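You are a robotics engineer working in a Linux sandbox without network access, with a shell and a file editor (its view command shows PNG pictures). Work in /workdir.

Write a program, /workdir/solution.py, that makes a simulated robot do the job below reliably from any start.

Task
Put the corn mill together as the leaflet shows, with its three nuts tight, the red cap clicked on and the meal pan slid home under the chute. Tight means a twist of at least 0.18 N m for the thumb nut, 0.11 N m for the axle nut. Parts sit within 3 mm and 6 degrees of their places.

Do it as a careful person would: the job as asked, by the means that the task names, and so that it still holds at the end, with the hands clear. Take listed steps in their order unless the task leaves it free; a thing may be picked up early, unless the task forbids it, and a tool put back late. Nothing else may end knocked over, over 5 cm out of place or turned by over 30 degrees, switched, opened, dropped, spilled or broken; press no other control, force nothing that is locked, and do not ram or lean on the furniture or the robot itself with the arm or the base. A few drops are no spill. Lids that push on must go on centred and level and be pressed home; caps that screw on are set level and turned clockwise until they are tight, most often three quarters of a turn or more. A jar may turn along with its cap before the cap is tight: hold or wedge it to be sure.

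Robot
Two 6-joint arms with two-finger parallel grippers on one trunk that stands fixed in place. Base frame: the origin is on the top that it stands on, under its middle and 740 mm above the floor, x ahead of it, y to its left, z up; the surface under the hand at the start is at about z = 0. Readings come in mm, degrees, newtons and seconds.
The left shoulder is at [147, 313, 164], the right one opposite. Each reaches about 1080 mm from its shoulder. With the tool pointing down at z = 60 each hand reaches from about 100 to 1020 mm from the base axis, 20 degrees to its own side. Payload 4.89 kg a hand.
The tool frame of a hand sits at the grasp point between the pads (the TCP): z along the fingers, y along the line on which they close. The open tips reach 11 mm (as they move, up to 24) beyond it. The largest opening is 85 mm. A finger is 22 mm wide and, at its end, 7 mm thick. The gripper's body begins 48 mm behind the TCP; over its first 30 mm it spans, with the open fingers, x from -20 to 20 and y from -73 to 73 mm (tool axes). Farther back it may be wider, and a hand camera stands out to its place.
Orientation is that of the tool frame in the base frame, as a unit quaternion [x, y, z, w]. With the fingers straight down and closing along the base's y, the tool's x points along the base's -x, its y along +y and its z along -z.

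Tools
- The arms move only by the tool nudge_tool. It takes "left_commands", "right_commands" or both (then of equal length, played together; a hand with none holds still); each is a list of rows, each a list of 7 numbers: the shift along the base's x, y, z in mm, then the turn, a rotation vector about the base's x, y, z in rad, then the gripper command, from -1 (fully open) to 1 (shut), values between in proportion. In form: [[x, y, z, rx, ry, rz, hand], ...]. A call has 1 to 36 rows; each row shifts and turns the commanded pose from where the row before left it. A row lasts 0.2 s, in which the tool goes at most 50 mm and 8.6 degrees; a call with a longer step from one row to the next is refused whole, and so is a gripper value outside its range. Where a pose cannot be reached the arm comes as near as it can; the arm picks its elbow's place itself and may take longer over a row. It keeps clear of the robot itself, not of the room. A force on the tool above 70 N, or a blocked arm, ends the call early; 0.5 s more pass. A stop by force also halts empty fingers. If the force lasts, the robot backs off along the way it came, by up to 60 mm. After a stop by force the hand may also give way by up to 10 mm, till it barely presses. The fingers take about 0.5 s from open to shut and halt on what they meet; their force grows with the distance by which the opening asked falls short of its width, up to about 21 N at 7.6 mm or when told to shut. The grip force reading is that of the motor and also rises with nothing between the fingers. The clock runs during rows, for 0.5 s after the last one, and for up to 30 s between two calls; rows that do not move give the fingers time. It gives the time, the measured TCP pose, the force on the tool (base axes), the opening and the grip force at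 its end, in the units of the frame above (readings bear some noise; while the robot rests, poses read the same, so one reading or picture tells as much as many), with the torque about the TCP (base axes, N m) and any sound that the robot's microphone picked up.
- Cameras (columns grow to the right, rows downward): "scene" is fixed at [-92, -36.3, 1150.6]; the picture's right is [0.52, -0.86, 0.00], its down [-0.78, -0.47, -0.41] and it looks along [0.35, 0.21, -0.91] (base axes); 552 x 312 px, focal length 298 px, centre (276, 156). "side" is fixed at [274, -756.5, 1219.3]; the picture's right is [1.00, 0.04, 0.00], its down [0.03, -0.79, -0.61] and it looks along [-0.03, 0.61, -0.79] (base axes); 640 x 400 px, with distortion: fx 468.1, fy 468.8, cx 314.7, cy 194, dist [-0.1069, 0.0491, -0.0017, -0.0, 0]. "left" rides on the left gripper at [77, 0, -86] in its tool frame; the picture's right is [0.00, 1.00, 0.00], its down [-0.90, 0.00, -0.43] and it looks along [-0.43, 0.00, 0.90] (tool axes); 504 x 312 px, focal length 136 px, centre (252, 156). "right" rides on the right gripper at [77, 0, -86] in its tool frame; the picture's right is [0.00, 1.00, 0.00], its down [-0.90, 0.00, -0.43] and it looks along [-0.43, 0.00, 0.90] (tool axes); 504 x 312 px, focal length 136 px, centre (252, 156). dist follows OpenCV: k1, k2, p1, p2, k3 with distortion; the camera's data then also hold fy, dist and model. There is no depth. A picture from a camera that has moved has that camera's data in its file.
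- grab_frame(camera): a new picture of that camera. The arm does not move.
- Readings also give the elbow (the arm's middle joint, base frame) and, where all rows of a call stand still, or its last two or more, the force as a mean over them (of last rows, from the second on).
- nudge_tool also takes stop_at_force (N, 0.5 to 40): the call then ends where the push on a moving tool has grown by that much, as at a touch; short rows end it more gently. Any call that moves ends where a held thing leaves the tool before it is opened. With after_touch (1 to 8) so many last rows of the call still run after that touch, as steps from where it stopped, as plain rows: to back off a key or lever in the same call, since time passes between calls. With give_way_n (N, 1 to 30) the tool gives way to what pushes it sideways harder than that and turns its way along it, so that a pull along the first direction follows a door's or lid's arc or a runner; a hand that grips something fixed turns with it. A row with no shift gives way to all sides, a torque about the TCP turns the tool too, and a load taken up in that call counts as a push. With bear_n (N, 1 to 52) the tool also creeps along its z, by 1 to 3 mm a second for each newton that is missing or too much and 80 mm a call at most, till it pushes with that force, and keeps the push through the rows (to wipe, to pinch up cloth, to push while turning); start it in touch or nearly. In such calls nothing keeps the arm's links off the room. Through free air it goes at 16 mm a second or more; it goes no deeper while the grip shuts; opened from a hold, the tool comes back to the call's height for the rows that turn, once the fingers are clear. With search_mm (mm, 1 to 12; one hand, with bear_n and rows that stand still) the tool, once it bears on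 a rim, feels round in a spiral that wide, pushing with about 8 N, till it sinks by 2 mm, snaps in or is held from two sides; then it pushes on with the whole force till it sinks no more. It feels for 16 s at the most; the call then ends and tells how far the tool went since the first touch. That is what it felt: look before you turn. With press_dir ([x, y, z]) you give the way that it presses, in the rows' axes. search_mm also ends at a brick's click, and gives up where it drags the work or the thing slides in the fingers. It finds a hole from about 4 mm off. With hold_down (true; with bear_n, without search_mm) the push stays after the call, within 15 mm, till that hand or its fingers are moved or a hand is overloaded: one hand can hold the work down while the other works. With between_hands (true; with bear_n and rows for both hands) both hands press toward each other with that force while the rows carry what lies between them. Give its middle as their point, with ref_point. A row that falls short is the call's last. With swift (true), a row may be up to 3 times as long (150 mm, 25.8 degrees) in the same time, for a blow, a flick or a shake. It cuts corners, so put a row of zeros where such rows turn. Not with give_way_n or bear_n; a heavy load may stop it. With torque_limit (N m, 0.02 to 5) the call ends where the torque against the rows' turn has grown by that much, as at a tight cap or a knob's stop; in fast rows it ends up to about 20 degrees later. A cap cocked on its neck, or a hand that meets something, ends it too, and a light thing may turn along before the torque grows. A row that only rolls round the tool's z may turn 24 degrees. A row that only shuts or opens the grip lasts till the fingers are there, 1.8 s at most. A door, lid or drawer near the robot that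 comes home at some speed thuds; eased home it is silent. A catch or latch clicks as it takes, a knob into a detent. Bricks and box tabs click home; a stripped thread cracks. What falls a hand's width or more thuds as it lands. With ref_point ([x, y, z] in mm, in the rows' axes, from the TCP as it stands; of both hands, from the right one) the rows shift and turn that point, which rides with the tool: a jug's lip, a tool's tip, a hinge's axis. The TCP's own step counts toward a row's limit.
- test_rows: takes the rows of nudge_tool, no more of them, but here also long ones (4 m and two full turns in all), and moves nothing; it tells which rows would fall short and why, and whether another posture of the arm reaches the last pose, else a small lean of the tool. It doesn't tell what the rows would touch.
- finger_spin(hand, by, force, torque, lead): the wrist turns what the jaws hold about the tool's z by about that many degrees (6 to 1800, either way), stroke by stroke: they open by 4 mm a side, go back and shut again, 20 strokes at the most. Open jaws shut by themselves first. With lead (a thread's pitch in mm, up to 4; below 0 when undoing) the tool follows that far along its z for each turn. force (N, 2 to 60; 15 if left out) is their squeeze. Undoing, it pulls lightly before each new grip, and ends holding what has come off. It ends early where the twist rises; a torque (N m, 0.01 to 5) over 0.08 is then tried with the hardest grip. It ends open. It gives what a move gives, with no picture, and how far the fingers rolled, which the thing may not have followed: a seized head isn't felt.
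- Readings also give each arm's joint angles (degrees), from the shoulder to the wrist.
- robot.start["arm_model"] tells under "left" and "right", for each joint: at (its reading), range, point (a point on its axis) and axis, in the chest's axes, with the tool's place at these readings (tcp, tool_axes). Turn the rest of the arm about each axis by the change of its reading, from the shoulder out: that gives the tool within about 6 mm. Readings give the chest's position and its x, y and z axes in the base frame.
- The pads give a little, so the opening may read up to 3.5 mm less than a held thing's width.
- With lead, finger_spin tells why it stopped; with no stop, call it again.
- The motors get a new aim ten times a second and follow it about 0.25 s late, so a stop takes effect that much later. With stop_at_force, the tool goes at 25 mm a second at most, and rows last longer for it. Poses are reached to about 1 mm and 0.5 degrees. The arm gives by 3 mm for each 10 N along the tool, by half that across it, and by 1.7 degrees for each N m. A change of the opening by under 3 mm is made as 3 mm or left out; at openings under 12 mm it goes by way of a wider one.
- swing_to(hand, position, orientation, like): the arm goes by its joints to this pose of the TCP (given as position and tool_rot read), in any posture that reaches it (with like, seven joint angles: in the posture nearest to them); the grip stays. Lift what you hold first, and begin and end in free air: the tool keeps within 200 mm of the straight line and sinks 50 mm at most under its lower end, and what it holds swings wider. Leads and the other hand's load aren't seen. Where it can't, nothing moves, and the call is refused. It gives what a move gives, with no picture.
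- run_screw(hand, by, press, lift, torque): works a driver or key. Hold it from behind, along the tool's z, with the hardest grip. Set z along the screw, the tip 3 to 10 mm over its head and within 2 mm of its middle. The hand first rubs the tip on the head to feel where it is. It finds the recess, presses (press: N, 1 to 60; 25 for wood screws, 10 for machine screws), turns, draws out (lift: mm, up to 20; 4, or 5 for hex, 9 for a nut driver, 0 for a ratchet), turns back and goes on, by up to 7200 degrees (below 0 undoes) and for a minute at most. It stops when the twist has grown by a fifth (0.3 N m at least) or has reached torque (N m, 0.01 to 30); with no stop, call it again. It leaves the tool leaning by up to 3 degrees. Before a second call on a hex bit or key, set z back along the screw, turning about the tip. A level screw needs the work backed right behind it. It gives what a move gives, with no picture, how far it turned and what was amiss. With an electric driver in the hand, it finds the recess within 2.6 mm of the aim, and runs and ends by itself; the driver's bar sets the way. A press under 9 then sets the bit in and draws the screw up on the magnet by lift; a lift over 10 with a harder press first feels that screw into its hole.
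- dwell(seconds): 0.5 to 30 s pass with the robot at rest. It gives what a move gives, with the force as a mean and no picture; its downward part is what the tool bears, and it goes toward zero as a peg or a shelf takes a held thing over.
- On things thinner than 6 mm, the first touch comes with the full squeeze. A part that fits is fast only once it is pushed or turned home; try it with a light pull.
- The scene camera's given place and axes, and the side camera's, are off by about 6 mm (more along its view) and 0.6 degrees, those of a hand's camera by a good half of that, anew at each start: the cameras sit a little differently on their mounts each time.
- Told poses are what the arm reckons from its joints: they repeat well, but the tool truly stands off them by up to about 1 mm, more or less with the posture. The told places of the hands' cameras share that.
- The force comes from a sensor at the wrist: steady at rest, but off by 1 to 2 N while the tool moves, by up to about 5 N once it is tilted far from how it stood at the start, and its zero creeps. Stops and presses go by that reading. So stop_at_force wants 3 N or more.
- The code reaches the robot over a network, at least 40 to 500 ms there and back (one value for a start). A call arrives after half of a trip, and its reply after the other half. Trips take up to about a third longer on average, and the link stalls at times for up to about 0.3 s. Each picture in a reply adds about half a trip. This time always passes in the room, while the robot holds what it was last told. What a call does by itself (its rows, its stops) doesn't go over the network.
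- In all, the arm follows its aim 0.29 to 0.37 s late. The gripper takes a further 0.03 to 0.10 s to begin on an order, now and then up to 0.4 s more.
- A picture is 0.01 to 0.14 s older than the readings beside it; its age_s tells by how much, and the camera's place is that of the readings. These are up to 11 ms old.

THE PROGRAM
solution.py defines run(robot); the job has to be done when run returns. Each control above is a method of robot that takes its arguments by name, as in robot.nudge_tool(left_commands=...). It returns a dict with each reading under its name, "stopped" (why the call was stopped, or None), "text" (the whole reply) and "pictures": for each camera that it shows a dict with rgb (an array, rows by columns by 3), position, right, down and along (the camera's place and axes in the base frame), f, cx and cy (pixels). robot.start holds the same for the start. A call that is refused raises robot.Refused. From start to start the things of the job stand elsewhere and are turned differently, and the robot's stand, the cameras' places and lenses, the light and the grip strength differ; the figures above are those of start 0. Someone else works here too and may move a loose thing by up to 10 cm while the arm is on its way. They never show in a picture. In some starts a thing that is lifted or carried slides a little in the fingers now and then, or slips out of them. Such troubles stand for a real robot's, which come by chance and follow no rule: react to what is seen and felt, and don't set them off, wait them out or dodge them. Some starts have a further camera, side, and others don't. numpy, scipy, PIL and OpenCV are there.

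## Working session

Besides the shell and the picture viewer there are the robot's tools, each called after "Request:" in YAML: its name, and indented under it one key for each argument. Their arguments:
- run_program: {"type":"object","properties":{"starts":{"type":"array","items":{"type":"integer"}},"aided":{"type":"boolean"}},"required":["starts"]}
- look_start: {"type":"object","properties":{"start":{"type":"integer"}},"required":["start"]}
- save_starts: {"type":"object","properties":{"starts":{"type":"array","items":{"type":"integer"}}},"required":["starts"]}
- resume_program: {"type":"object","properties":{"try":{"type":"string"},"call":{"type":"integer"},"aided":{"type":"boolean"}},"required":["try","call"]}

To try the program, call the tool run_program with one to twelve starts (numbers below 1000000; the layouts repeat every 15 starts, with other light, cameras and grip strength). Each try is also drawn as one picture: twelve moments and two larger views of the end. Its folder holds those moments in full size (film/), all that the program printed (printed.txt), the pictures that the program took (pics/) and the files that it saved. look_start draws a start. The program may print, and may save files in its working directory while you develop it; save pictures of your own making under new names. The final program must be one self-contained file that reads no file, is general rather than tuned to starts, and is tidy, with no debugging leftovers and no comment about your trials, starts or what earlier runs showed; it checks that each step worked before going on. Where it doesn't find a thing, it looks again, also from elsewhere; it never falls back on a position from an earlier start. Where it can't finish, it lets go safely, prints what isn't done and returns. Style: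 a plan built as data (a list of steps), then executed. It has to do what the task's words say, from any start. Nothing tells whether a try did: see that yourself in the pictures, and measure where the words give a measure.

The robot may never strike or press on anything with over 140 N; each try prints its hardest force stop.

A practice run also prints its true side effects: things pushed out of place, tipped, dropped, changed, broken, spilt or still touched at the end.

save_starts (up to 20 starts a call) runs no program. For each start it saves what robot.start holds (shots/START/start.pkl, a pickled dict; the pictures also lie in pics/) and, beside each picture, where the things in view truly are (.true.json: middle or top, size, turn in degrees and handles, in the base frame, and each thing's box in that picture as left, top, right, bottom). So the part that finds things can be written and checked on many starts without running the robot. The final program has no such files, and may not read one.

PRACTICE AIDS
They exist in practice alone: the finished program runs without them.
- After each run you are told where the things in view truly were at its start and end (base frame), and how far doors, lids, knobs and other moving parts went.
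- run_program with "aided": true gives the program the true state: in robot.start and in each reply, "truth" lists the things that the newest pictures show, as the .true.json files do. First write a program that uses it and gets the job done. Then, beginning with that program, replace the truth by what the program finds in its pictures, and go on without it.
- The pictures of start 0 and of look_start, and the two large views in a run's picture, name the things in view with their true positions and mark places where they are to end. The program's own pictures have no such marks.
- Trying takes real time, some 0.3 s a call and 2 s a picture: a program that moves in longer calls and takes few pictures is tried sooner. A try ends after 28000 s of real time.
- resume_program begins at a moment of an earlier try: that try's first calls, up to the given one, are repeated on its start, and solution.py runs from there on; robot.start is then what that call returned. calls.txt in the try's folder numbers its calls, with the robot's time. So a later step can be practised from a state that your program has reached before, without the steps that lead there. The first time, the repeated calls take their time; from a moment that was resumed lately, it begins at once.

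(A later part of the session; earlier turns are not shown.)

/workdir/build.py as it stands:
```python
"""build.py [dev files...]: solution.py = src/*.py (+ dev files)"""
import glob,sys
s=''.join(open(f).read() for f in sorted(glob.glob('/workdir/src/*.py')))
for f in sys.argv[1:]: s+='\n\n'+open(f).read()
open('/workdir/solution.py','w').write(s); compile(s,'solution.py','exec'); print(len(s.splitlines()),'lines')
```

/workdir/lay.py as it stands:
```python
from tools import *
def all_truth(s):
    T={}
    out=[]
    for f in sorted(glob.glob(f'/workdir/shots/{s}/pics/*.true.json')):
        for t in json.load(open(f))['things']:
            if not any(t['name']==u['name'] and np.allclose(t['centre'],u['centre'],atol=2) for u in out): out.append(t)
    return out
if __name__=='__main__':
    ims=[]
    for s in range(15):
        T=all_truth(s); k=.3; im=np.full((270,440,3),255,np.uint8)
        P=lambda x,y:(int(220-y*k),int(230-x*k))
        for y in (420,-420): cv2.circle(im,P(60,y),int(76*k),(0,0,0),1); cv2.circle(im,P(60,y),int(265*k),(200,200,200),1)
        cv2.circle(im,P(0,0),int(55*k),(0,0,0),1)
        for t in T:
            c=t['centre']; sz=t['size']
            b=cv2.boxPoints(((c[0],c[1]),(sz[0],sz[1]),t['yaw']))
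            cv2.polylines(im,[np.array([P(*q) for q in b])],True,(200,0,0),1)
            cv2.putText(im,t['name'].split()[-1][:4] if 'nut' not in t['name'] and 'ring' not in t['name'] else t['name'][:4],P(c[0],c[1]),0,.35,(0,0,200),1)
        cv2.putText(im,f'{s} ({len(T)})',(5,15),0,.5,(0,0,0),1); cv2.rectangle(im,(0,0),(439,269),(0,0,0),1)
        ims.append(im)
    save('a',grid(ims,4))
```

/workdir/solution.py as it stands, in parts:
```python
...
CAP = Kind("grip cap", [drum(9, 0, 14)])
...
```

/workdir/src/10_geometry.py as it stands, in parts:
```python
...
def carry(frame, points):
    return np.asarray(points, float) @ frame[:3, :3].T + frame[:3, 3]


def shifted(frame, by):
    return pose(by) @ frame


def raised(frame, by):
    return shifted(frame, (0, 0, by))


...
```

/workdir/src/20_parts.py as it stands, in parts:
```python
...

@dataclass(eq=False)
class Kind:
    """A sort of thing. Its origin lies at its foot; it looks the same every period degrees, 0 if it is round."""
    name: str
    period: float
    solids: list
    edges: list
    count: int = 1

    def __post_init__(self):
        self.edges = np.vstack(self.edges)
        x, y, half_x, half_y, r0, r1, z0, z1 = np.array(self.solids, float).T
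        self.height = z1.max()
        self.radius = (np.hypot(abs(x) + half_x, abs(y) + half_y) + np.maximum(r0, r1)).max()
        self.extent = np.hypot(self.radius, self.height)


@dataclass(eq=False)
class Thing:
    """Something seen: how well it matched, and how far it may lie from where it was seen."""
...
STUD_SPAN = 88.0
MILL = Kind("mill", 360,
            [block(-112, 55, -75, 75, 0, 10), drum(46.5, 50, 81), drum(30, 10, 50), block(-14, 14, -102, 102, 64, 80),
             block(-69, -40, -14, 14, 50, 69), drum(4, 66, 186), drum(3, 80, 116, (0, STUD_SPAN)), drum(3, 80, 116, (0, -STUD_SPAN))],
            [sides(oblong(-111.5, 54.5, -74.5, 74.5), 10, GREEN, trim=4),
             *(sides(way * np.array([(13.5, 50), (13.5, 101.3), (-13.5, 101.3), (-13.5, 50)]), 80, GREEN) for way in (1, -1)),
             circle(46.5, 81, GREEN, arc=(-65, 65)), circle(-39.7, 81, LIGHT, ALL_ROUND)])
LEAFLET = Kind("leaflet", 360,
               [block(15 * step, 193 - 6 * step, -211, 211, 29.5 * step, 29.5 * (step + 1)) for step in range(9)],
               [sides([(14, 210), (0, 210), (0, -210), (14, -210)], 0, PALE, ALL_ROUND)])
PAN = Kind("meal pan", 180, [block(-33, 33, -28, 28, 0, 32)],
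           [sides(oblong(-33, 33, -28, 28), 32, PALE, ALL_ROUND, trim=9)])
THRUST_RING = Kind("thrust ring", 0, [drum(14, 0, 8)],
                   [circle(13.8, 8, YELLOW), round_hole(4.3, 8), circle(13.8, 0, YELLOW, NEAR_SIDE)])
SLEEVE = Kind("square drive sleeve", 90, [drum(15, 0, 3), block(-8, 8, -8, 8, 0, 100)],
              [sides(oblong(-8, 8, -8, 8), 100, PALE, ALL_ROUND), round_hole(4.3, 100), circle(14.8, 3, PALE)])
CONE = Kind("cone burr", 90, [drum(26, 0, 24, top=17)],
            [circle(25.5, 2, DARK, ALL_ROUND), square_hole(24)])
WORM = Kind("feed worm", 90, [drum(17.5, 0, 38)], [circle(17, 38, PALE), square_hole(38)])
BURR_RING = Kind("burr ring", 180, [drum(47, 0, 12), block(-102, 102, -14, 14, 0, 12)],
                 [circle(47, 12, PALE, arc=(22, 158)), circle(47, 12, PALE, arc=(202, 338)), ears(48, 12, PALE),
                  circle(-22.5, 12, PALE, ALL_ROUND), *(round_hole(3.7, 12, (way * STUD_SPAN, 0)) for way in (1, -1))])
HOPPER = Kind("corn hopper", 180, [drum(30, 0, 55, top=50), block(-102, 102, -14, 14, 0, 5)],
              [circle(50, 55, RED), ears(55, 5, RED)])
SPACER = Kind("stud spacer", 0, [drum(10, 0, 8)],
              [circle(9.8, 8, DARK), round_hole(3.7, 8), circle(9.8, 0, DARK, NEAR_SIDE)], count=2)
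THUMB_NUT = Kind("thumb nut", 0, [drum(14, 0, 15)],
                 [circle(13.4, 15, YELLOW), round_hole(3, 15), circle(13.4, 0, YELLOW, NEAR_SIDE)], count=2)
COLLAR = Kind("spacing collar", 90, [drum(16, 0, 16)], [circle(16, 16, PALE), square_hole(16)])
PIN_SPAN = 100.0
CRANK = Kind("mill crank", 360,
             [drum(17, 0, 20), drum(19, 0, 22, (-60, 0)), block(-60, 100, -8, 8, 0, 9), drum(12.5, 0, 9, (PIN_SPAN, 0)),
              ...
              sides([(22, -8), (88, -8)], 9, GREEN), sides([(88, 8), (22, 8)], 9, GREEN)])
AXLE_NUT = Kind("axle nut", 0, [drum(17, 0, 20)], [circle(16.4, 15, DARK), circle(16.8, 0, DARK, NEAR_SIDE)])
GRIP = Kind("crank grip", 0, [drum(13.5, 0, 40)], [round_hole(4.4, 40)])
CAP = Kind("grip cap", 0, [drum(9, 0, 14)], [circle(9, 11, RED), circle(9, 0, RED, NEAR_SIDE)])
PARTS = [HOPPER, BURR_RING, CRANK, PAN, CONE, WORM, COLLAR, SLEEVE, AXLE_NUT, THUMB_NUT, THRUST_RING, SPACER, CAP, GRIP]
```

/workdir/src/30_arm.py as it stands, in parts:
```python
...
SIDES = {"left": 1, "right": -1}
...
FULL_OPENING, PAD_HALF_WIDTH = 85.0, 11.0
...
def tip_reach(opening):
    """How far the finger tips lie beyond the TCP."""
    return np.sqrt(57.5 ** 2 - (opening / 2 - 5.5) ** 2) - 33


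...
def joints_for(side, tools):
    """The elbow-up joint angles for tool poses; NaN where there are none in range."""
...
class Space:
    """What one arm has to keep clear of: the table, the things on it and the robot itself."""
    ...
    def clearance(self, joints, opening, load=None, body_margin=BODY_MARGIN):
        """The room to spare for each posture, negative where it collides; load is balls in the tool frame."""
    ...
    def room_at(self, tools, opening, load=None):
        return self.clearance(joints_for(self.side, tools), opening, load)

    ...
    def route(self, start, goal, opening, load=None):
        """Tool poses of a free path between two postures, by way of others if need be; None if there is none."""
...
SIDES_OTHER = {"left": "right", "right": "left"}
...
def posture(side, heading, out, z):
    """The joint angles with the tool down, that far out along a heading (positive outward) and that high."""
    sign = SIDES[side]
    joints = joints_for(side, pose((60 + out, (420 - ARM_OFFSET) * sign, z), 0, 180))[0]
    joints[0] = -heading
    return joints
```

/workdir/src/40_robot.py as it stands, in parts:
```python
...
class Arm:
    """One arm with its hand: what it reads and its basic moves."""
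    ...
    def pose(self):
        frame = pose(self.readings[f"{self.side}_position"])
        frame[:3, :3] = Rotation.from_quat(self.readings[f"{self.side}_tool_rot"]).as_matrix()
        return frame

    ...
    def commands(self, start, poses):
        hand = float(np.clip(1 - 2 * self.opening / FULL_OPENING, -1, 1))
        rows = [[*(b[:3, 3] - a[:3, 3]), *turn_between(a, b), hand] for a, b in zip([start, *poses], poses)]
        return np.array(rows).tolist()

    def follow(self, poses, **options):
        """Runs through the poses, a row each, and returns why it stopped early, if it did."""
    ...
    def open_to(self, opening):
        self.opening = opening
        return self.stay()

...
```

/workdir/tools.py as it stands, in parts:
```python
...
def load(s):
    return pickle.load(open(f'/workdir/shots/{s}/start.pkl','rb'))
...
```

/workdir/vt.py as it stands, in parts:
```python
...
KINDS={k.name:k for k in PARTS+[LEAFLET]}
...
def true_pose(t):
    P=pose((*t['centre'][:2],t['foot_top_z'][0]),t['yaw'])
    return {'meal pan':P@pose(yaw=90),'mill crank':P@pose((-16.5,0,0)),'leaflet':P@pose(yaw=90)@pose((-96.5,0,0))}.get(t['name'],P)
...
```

```bash
cd /workdir; python - <<'E'
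import re
s=open('src/20_parts.py').read()
s=s.replace('''@dataclass(eq=False)
class Kind:
    """A sort of thing. Its origin lies at its foot; it looks the same every period degrees, 0 if it is round."""
    name: str
    period: float
    solids: list
    edges: list
    count: int = 1
''','''@dataclass
class Hold:
    """How a part is gripped: its width there, the height of the finger tips, and the choices of (x, yaw) on it."""
    width: float
    low: float
    spots: tuple = tuple((0, yaw) for yaw in range(0, 360, 15))


@dataclass(eq=False)
class Kind:
    """A sort of thing. Its origin lies at its foot; it looks the same every period degrees, 0 if it is round."""
    name: str
    period: float
    hold: Hold
    solids: list
    edges: list
    count: int = 1
''')
for a,b in [('"mill", 360,','"mill", 360, None,'),('"leaflet", 360,','"leaflet", 360, None,'),
 ('"meal pan", 180,','"meal pan", 180, Hold(56, 14, ((-18, 0), (18, 180))),'),
 ('"thrust ring", 0,','"thrust ring", 0, Hold(28, 1.5),'),
 ('"square drive sleeve", 90,','"square drive sleeve", 90, Hold(16, 75, ((0, 0), (0, 90), (0, 180), (0, 270))),\n             '),
 ('"cone burr", 90,','"cone burr", 90, Hold(52, 1.5),'),
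 ('"feed worm", 90,','"feed worm", 90, Hold(35, 22),'),
 ('"burr ring", 180,','"burr ring", 180, Hold(28, 1.5, ((-62, 0), (62, 180))),\n                '),
 ('"corn hopper", 180,','"corn hopper", 180, Hold(28, 0.8, ((-78, 0), (78, 180))),\n             '),
 ('"stud spacer", 0,','"stud spacer", 0, Hold(20, 1.5),'),
 ('"thumb nut", 0,','"thumb nut", 0, Hold(28, 5),'),
 ('"spacing collar", 90,','"spacing collar", 90, Hold(32, 5),'),
 ('"mill crank", 360,','"mill crank", 360, Hold(34, 6, ((0, 0), (0, 180))),'),
 ('"axle nut", 0,','"axle nut", 0, Hold(34, 5),'),
 ('"crank grip", 0,','"crank grip", 0, Hold(27, 20),'),
 ('"grip cap", 0,','"grip cap", 0, Hold(18, 3),')]:
    assert a in s,a
    s=s.replace(a,b)
open('src/20_parts.py','w').write(s)
E
cat > src/32_grasp.py <<'E'


# ---------------------------------------------------------------- choosing a grasp

def grasps(kind, tilt=0.0):
    """Tool poses in a part's frame, the hand leaning by tilt about the line on which it closes."""
    hold, side = kind.hold, 1 if tilt >= 0 else -1
    tool = pose(pitch=180 + tilt)
    lowest = carry(tool, (-side * PAD_HALF_WIDTH, 0, tip_reach(hold.width)))
    tool = shifted(tool, (side * PAD_HALF_WIDTH * max(1 - abs(tilt) / 45, 0), 0, hold.low) - lowest)
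    return np.array([pose((x, 0, 0), yaw) @ tool for x, yaw in hold.spots])
E
cat > t1.py <<'E'
from vt import *
from lay import all_truth
M=pickle.load(open('mills.pkl','rb'))
PK=[(45,400),(10,400),(90,300),(130,300),(160,300),(-30,330)]
for s in range(15):
    T=[Thing(KINDS[t['name']],true_pose(t),doubt=1) for t in all_truth(s) if t['name']!='leaflet']
    F=[Thing(MILL,M[s][0]),Thing(LEAFLET,M[s][1],doubt=5)]
    for t in T:
        k=t.kind; res=None
        for tilt in (0,10,-10,20,-20,30,-30,40,-40):
            G=t.pose@grasps(k,tilt); best=[]
            for ip,pk in enumerate(PK):
                for h in SIDES:
                    sp=Space(h,F+[u for u in T if u is not t],posture(SIDES_OTHER[h],pk[0],pk[1],380))
                    r=np.min([sp.room_at(raised(G,z),min(85,k.hold.width+14)) for z in (0,35,70)],0)
                    if r.max()>1.5: best.append((h[0],ip,round(float(r.max()),1),int((r>1.5).sum())))
                if best and ip==0: break
            if best: res=(tilt,best); break
        if res is None or res[0]!=0 or res[1][0][1]!=0 or max(b[2] for b in res[1])<6: print(s,k.name,t.pose[:2,3],res)
E
time python t1.py
```

```text
0 cone burr [ 42. 580.] (-20, [('l', 0, 20.1, 4)])
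0 feed worm [ 92. 226.] (0, [('r', 2, 26.0, 23), ('r', 3, 50.0, 23), ('r', 4, 50.0, 23)])
0 burr ring [253. 459.] (0, [('r', 1, 12.9, 1), ('r', 4, 12.5, 1)])
0 spacing collar [191. 292.] (0, [('r', 3, 35.5, 18), ('r', 4, 38.8, 19)])
0 crank grip [  78. -215.] (0, [('l', 2, 43.5, 23), ('l', 3, 50.0, 23), ('l', 4, 50.0, 23)])
0 thumb nut [264. 299.] (0, [('r', 1, 23.8, 15), ('r', 3, 22.4, 19), ('r', 4, 23.8, 19)])
0 thumb nut [ 169. -255.] (0, [('l', 3, 38.5, 23), ('l', 4, 38.5, 23)])
0 grip cap [270.   2.] (0, [('l', 0, 4.1, 2), ('r', 0, 4.1, 2)])
1 thrust ring [348.  -9.] (0, [('l', 0, 3.2, 1), ('r', 0, 3.2, 1)])
1 feed worm [159. 337.] (-10, [('r', 3, 13.1, 3), ('r', 4, 14.8, 5)])
1 spacing collar [ 94. -14.] (20, [('l', 0, 17.1, 5), ('r', 0, 17.1, 5)])
1 meal pan [ 183. -311.] (0, [('l', 3, 15.9, 1), ('l', 4, 49.6, 1)])
1 thumb nut [ 130. -224.] (0, [('l', 3, 38.5, 22), ('l', 4, 38.5, 22)])
2 square drive sleeve [584. 249.] (-10, [('l', 0, 14.8, 1), ('r', 0, 14.8, 1)])
2 cone burr [214. 437.] (10, [('r', 1, 14.2, 2)])
2 spacing collar [ 62. 273.] (0, [('r', 2, 18.0, 7), ('r', 3, 19.6, 10), ('r', 4, 19.6, 10)])
2 meal pan [ 223. -367.] (0, [('l', 1, 18.8, 1), ('l', 4, 49.6, 1)])
2 thumb nut [ 316. -142.] (0, [('l', 0, 4.1, 1), ('r', 0, 4.1, 1)])
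2 thumb nut [ 119. -261.] (0, [('l', 3, 38.5, 18), ('l', 4, 38.5, 18)])
3 spacing collar [145. 214.] (0, [('r', 3, 38.8, 22), ('r', 4, 38.8, 22)])
3 crank grip [ 142. -276.] (0, [('l', 3, 39.2, 17), ('l', 4, 39.2, 17)])
3 meal pan [ 227. -521.] (-10, [('r', 0, 25.7, 1)])
4 cone burr [ 96. 250.] (0, [('r', 2, 16.0, 16), ('r', 3, 36.7, 19), ('r', 4, 36.7, 19)])
4 burr ring [172. 547.] (-10, [('l', 0, 17.2, 1)])
4 thumb nut [ 145. -338.] (-20, [('l', 3, 12.5, 2), ('l', 4, 12.5, 2)])
5 spacing collar [163. 328.] (-10, [('r', 3, 22.2, 5), ('r', 4, 23.4, 7)])
5 meal pan [ 262. -402.] (0, [('l', 1, 45.0, 2), ('l', 4, 32.2, 1)])
6 cone burr [ 89. 181.] (0, [('r', 2, 36.7, 22), ('r', 3, 36.7, 22), ('r', 4, 36.7, 22)])
6 feed worm [149. 290.] (0, [('r', 3, 28.5, 17), ('r', 4, 28.5, 17)])
6 stud spacer [  29. -176.] (10, [('l', 0, 27.2, 8), ('r', 0, 33.8, 11)])
6 meal pan [ 177. -498.] (-20, [('r', 0, 20.3, 1)])
6 thumb nut [  60. -299.] (-20, [('l', 2, 16.2, 2), ('l', 3, 16.2, 2), ('l', 4, 16.2, 2)])
7 thrust ring [313.  11.] (0, [('l', 0, 4.3, 2), ('r', 0, 4.3, 2)])
7 cone burr [101. 235.] (0, [('r', 2, 20.3, 19), ('r', 3, 36.7, 21), ('r', 4, 36.7, 21)])
7 stud spacer [ 308. -243.] (0, [('l', 0, 3.9, 2), ('r', 0, 3.9, 2)])
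7 thumb nut [ 176. -328.] (0, [('l', 4, 15.4, 7)])
7 thumb nut [ 169. -400.] None
8 spacing collar [212. 230.] (0, [('r', 3, 37.1, 23), ('r', 4, 37.1, 23)])
8 meal pan [ 150. -264.] (0, [('l', 3, 34.5, 2), ('l', 4, 34.5, 2)])
9 cone burr [155. 338.] (-10, [('r', 4, 10.7, 1)])
9 stud spacer [ 228. -560.] (10, [('r', 0, 26.8, 6)])
9 crank grip [ 229. -375.] (0, [('l', 1, 15.3, 15), ('l', 4, 30.6, 17)])
9 meal pan [ 491. -289.] (0, [('l', 0, 2.0, 1), ('r', 0, 2.0, 1)])
9 thumb nut [ 192. -215.] (0, [('l', 3, 38.5, 23), ('l', 4, 38.5, 23)])
9 grip cap [ 163. -396.] None
9 axle nut [ 288. -324.] (0, [('l', 1, 27.0, 23), ('l', 4, 27.0, 23)])
10 meal pan [ 205. -237.] (0, [('l', 3, 49.6, 2), ('l', 4, 49.6, 2)])
10 grip cap [ 209. -356.] (0, [('l', 4, 34.5, 17)])
11 stud spacer [184.  42.] (20, [('l', 0, 1.9, 1), ('r', 0, 1.9, 1)])
11 thumb nut [ 287. -469.] (10, [('l', 0, 10.8, 1), ('r', 0, 37.8, 10)])
12 crank grip [ 143. -586.] (10, [('r', 0, 12.3, 1)])
12 meal pan [ 186. -441.] (-10, [('l', 1, 29.9, 1)])
12 grip cap [ 227. -346.] (0, [('l', 1, 12.7, 7), ('l', 4, 35.9, 19)])
13 feed worm [121. 264.] (0, [('r', 3, 37.7, 18), ('r', 4, 37.7, 18)])
13 crank grip [ 183. -310.] (0, [('l', 3, 19.0, 16), ('l', 4, 37.8, 17)])
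14 crank grip [ 277. -338.] (0, [('l', 1, 50.0, 22), ('l', 4, 50.0, 22)])
14 grip cap [ 192. -336.] (0, [('l', 4, 28.3, 16)])
real	0m23.049s
user	0m23.139s
sys	0m0.054s
```

```bash
cd /workdir; cat > dev/x2.py <<'E'
np.set_printoptions(suppress=True,precision=1,linewidth=160)
def run(robot):
    rd=dict(robot.start); A={h:Arm(robot,h,rd) for h in SIDES}
    def go(h,j):
        a=A[h]; p=Space(h,[Thing(MILL,pose((317,-78,0))),Thing(LEAFLET,pose((544,-96,0)))],A[SIDES_OTHER[h]].joints).route(a.joints,j,85)
        st=a.follow(p); print('go',h,st,a.joints-j)
    def probe(h,tag,centre,ang,yawoff,tilt,kind,ds):
        a=A[h]; sp=Space(h,[],A[SIDES_OTHER[h]].joints); out=[]
        g=grasps(kind,tilt)[0]; u=np.array([np.cos(np.radians(ang)),np.sin(np.radians(ang)),0])
        P=lambda d: pose(np.array([*centre,0])+d*u,ang+yawoff)@g
        top=joints_for(h,shifted(P(ds[0]),(0,0,150)))[0]
        p=sp.route(a.joints,top,a.opening) if np.isfinite(top).all() else None
        if p is None: print(tag,'no route',top); return
        poses=[*p[3::4],p[-1],P(ds[0])]+[P(d) for d in ds[1:]]
        r=robot.test_rows(**{h+'_commands':a.commands(a.aim,poses)})
        cl=sp.clearance(joints_for(h,np.array([P(d) for d in ds])),a.opening,body_margin=0)-10
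        n=len(poses)-len(ds)
        print(tag,ang,yawoff,tilt,'first row',n+1,dict(zip(ds,cl.round().tolist())),'\n    ',r['text'][:420].replace('\n',' '))
    go('left',posture('left',45,400,380)); go('right',posture('right',160,300,380))
    A['left'].open_to(34); A['right'].open_to(34)
    ds=list(range(160,79,-8))
    for ang,yo,t in ((15,0,20),(15,0,35),(15,180,-20),(15,180,-35),(60,0,20),(60,180,-20),(15,0,0),(15,180,0)):
        probe('left','other base',(60,-420),ang,yo,t,CAP,ds)
    ds2=list(range(130,55,-8))
    for ang,yo,t in ((0,180,0),(0,180,-20),(0,0,20),(60,180,0),(60,180,-20)):
        probe('left','post',(0,0),ang,yo,t,CAP,ds2)
    go('right',posture('right',45,400,380))
    for ang,yo,t in ((15,0,30),(15,0,45),(15,180,-30),(15,180,-45)):
        probe('right','own base',(60,-420),ang,yo,t,CAP,ds)
E
python build.py dev/x2.py
```

```text
811 lines
```

Request:
run_program:
  starts: [9]
  aided: true

```text
start 9: the program crashed; ended at 15 s after 15 calls; force stops 0; side effects: none; picture: runs/017_start9/film.png
truly, at the start (base frame, mm): thrust ring middle [421.0, -90.0, 4.0], turned 55.0 degrees; square drive sleeve middle [477.0, -177.0, 50.0], turned -157.0 degrees; cone burr middle [155.0, 338.0, 12.0], turned -103.0 degrees; feed worm middle [185.0, 55.0, 19.0], turned -164.0 degrees; burr ring middle [331.0, 202.0, 6.0], turned -84.0 degrees; corn hopper middle [390.0, -370.0, 28.0], turned -93.0 degrees; stud spacer middle [139.0, -100.0, 4.0], turned -15.0 degrees; stud spacer middle [228.0, -560.0, 4.0], turned -15.0 degrees; spacing collar middle [444.0, 79.0, 8.0], turned 56.0 degrees; mill crank middle [497.0, 269.0, 29.0], turned -68.0 degrees; crank grip middle [229.0, -375.0, 20.0], turned -12.0 degrees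; meal pan middle [491.0, -289.0, 16.0], turned -4.0 degrees; thumb nut middle [415.0, -22.0, 8.0], turned -135.0 degrees; thumb nut middle [192.0, -215.0, 8.0], turned 139.0 degrees; grip cap middle [163.0, -396.0, 7.0], turned 115.0 degrees; axle nut middle [288.0, -324.0, 10.0], turned 43.0 degrees
truly, at the end (base frame, mm): thrust ring middle [421.0, -90.0, 4.0], turned 55.0 degrees; square drive sleeve middle [477.0, -177.0, 50.0], turned -157.0 degrees; cone burr middle [155.0, 338.0, 12.0], turned -103.0 degrees; feed worm middle [185.0, 55.0, 19.0], turned -164.0 degrees; burr ring middle [331.0, 202.0, 6.0], turned -84.0 degrees; corn hopper middle [390.0, -370.0, 28.0], turned -93.0 degrees; stud spacer middle [139.0, -100.0, 4.0], turned -15.0 degrees; stud spacer middle [228.0, -560.0, 4.0], turned -15.0 degrees; spacing collar middle [444.0, 79.0, 8.0], turned 56.0 degrees; mill crank middle [497.0, 269.0, 29.0], turned -68.0 degrees; crank grip middle [229.0, -375.0, 20.0], turned -12.0 degrees; meal pan middle [491.0, -289.0, 16.0], turned -4.0 degrees; thumb nut middle [415.0, -22.0, 8.0], turned -135.0 degrees; thumb nut middle [192.0, -215.0, 8.0], turned 139.0 degrees; grip cap middle [163.0, -396.0, 7.0], turned 115.0 degrees; axle nut middle [288.0, -324.0, 10.0], turned 43.0 degrees
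.0, 96: 10.0, 88: 3.0, 80: -15.0} 
     left hand would fall short: row 17, 18, 19, 20 (row 17: the arm would meet the robot's body; short by 5.0 mm and 0.0 degrees; no clear posture reaches the last pose from here)
other base no route [69.6 47.2 47.7 94.9 90.  84.6]
other base no route [ 69.6  47.2  47.7  94.9  90.  -95.4]
post 0 180 0 first row 9 {130: 23.0, 122: 15.0, 114: 8.0, 106: 1.0, 98: -13.0, 90: -14.0, 82: -14.0, 74: -14.0, 66: -18.0, 58: -26.0} 
     left hand would fall short: row 17, 18 (row 17: the arm would meet the robot's body; short by 4.0 mm and 0.0 degrees; no clear posture reaches the last pose from here)
post 0 180 -20 first row 9 {130: 23.0, 122: 23.0, 114: 23.0, 106: 23.0, 98: 23.0, 90: 23.0, 82: 18.0, 74: 10.0, 66: 3.0, 58: -15.0} 
     every row is in reach
post 0 0 20 first row 7 {130: 23.0, 122: 23.0, 114: 23.0, 106: 23.0, 98: 21.0, 90: 20.0, 82: 18.0, 74: 10.0, 66: 3.0, 58: -15.0} 
     every row is in reach
post 60 180 0 first row 7 {130: 26.0, 122: 26.0, 114: 25.0, 106: 19.0, 98: 12.0, 90: 6.0, 82: 1.0, 74: -13.0, 66: -14.0, 58: -20.0} 
     left hand would fall short: row 15, 16 (row 15: the arm would meet the robot's body; short by 6.0 mm and 0.0 degrees; no clear posture reaches the last pose from here)
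post 60 180 -20 first row 7 {130: -inf, 122: -inf, 114: -inf, 106: -inf, 98: 19.0, 90: 23.0, 82: 18.0, 74: 10.0, 66: 3.0, 58: -15.0} 
     left hand would fall short: row 7, 8, 9, 10, 11, 12, 13 (row 7: the arm would meet the robot's body; short by 35.0 mm and 0.0 degrees; no clear posture reaches the last pose from here)
Traceback (most recent call last):
  File "solution.py", line 809, in run
    go('right',posture('right',45,400,380))
    ~~^^^^^^^^^^^^^^^^^^^^^^^^^^^^^^^^^^^^^
  File "solution.py", line 788, in go
    st=a.follow(p); print('go',h,st,a.joints-j)
  File "solution.py", line 754, in follow
    rows, stopped = self.commands(self.aim, poses), None
                    ~~~~~~~~~~~~~^^^^^^^^^^^^^^^^^
  File "solution.py", line 749, in commands
    rows = [[*(b[:3, 3] - a[:3, 3]), *turn_between(a, b), hand] for a, b in zip([start, *poses], poses)]
                                                                                ^^^^^^^^^^^^^^^
TypeError: Value after * must be an iterable, not NoneType
```

```bash
cd /workdir; head -22 runs/017_start9/printed.txt | cut -c1-260
```

```text
go left None [ 0.  -0.   0.1  0.1  0.1 -0.3]
go right None [-0.1 -0.1  0.1  0.2 -0.2 -0.2]
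other base 15 0 20 first row 11 {160: 23.0, 152: 23.0, 144: 21.0, 136: 13.0, 128: 5.0, 120: -13.0, 112: -21.0, 104: -29.0, 96: -36.0, 88: -44.0, 80: -52.0} 
     left hand would fall short: row 15, 16, 17, 18, 19, 20, 21 (row 15: the arm would meet the other arm; short by 8.0 mm and 0.0 degrees; no clear posture reaches the last pose from here)
other base 15 0 35 first row 11 {160: 18.0, 152: 18.0, 144: 18.0, 136: 18.0, 128: 18.0, 120: 18.0, 112: 18.0, 104: 18.0, 96: 10.0, 88: 2.0, 80: -16.0} 
     left hand would fall short: row 19, 20, 21 (row 19: the arm would meet the other arm; short by 7.0 mm and 0.0 degrees; no clear posture reaches the last pose from here)
other base 15 180 -20 first row 11 {160: 23.0, 152: 23.0, 144: 23.0, 136: 23.0, 128: 23.0, 120: 23.0, 112: 23.0, 104: 18.0, 96: 10.0, 88: 3.0, 80: -15.0} 
     left hand would fall short: row 19, 20, 21 (row 19: the arm would meet the robot's body; short by 10.0 mm and 0.0 degrees; no clear posture reaches the last pose from here)
other base 15 180 -35 first row 11 {160: 18.0, 152: 18.0, 144: 18.0, 136: 18.0, 128: 18.0, 120: 18.0, 112: 18.0, 104: 18.0, 96: 10.0, 88: 3.0, 80: -15.0} 
     left hand would fall short: row 19, 20, 21 (row 19: the arm would meet the robot's body; short by 7.0 mm and 0.0 degrees; no clear posture reaches the last pose from here)
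other base 60 0 20 first row 10 {160: 23.0, 152: 23.0, 144: 22.0, 136: 14.0, 128: 6.0, 120: -12.0, 112: -20.0, 104: -28.0, 96: -36.0, 88: -44.0, 80: -51.0} 
     left hand would fall short: row 15, 16, 17, 18, 19, 20 (row 15: the arm would meet the other arm; short by 9.0 mm and 0.0 degrees; no clear posture reaches the last pose from here)
other base 60 180 -20 first row 10 {160: 23.0, 152: 23.0, 144: 23.0, 136: 23.0, 128: 23.0, 120: 23.0, 112: 23.0, 104: 18.0, 96: 10.0, 88: 3.0, 80: -15.0} 
     left hand would fall short: row 17, 18, 19, 20 (row 17: the arm would meet the robot's body; short by 5.0 mm and 0.0 degrees; no clear posture reaches the last pose from here)
other base no route [69.6 47.2 47.7 94.9 90.  84.6]
other base no route [ 69.6  47.2  47.7  94.9  90.  -95.4]
post 0 180 0 first row 9 {130: 23.0, 122: 15.0, 114: 8.0, 106: 1.0, 98: -13.0, 90: -14.0, 82: -14.0, 74: -14.0, 66: -18.0, 58: -26.0} 
     left hand would fall short: row 17, 18 (row 17: the arm would meet the robot's body; short by 4.0 mm and 0.0 degrees; no clear posture reaches the last pose from here)
post 0 180 -20 first row 9 {130: 23.0, 122: 23.0, 114: 23.0, 106: 23.0, 98: 23.0, 90: 23.0, 82: 18.0, 74: 10.0, 66: 3.0, 58: -15.0} 
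     every row is in reach
post 0 0 20 first row 7 {130: 23.0, 122: 23.0, 114: 23.0, 106: 23.0, 98: 21.0, 90: 20.0, 82: 18.0, 74: 10.0, 66: 3.0, 58: -15.0} 
     every row is in reach
```

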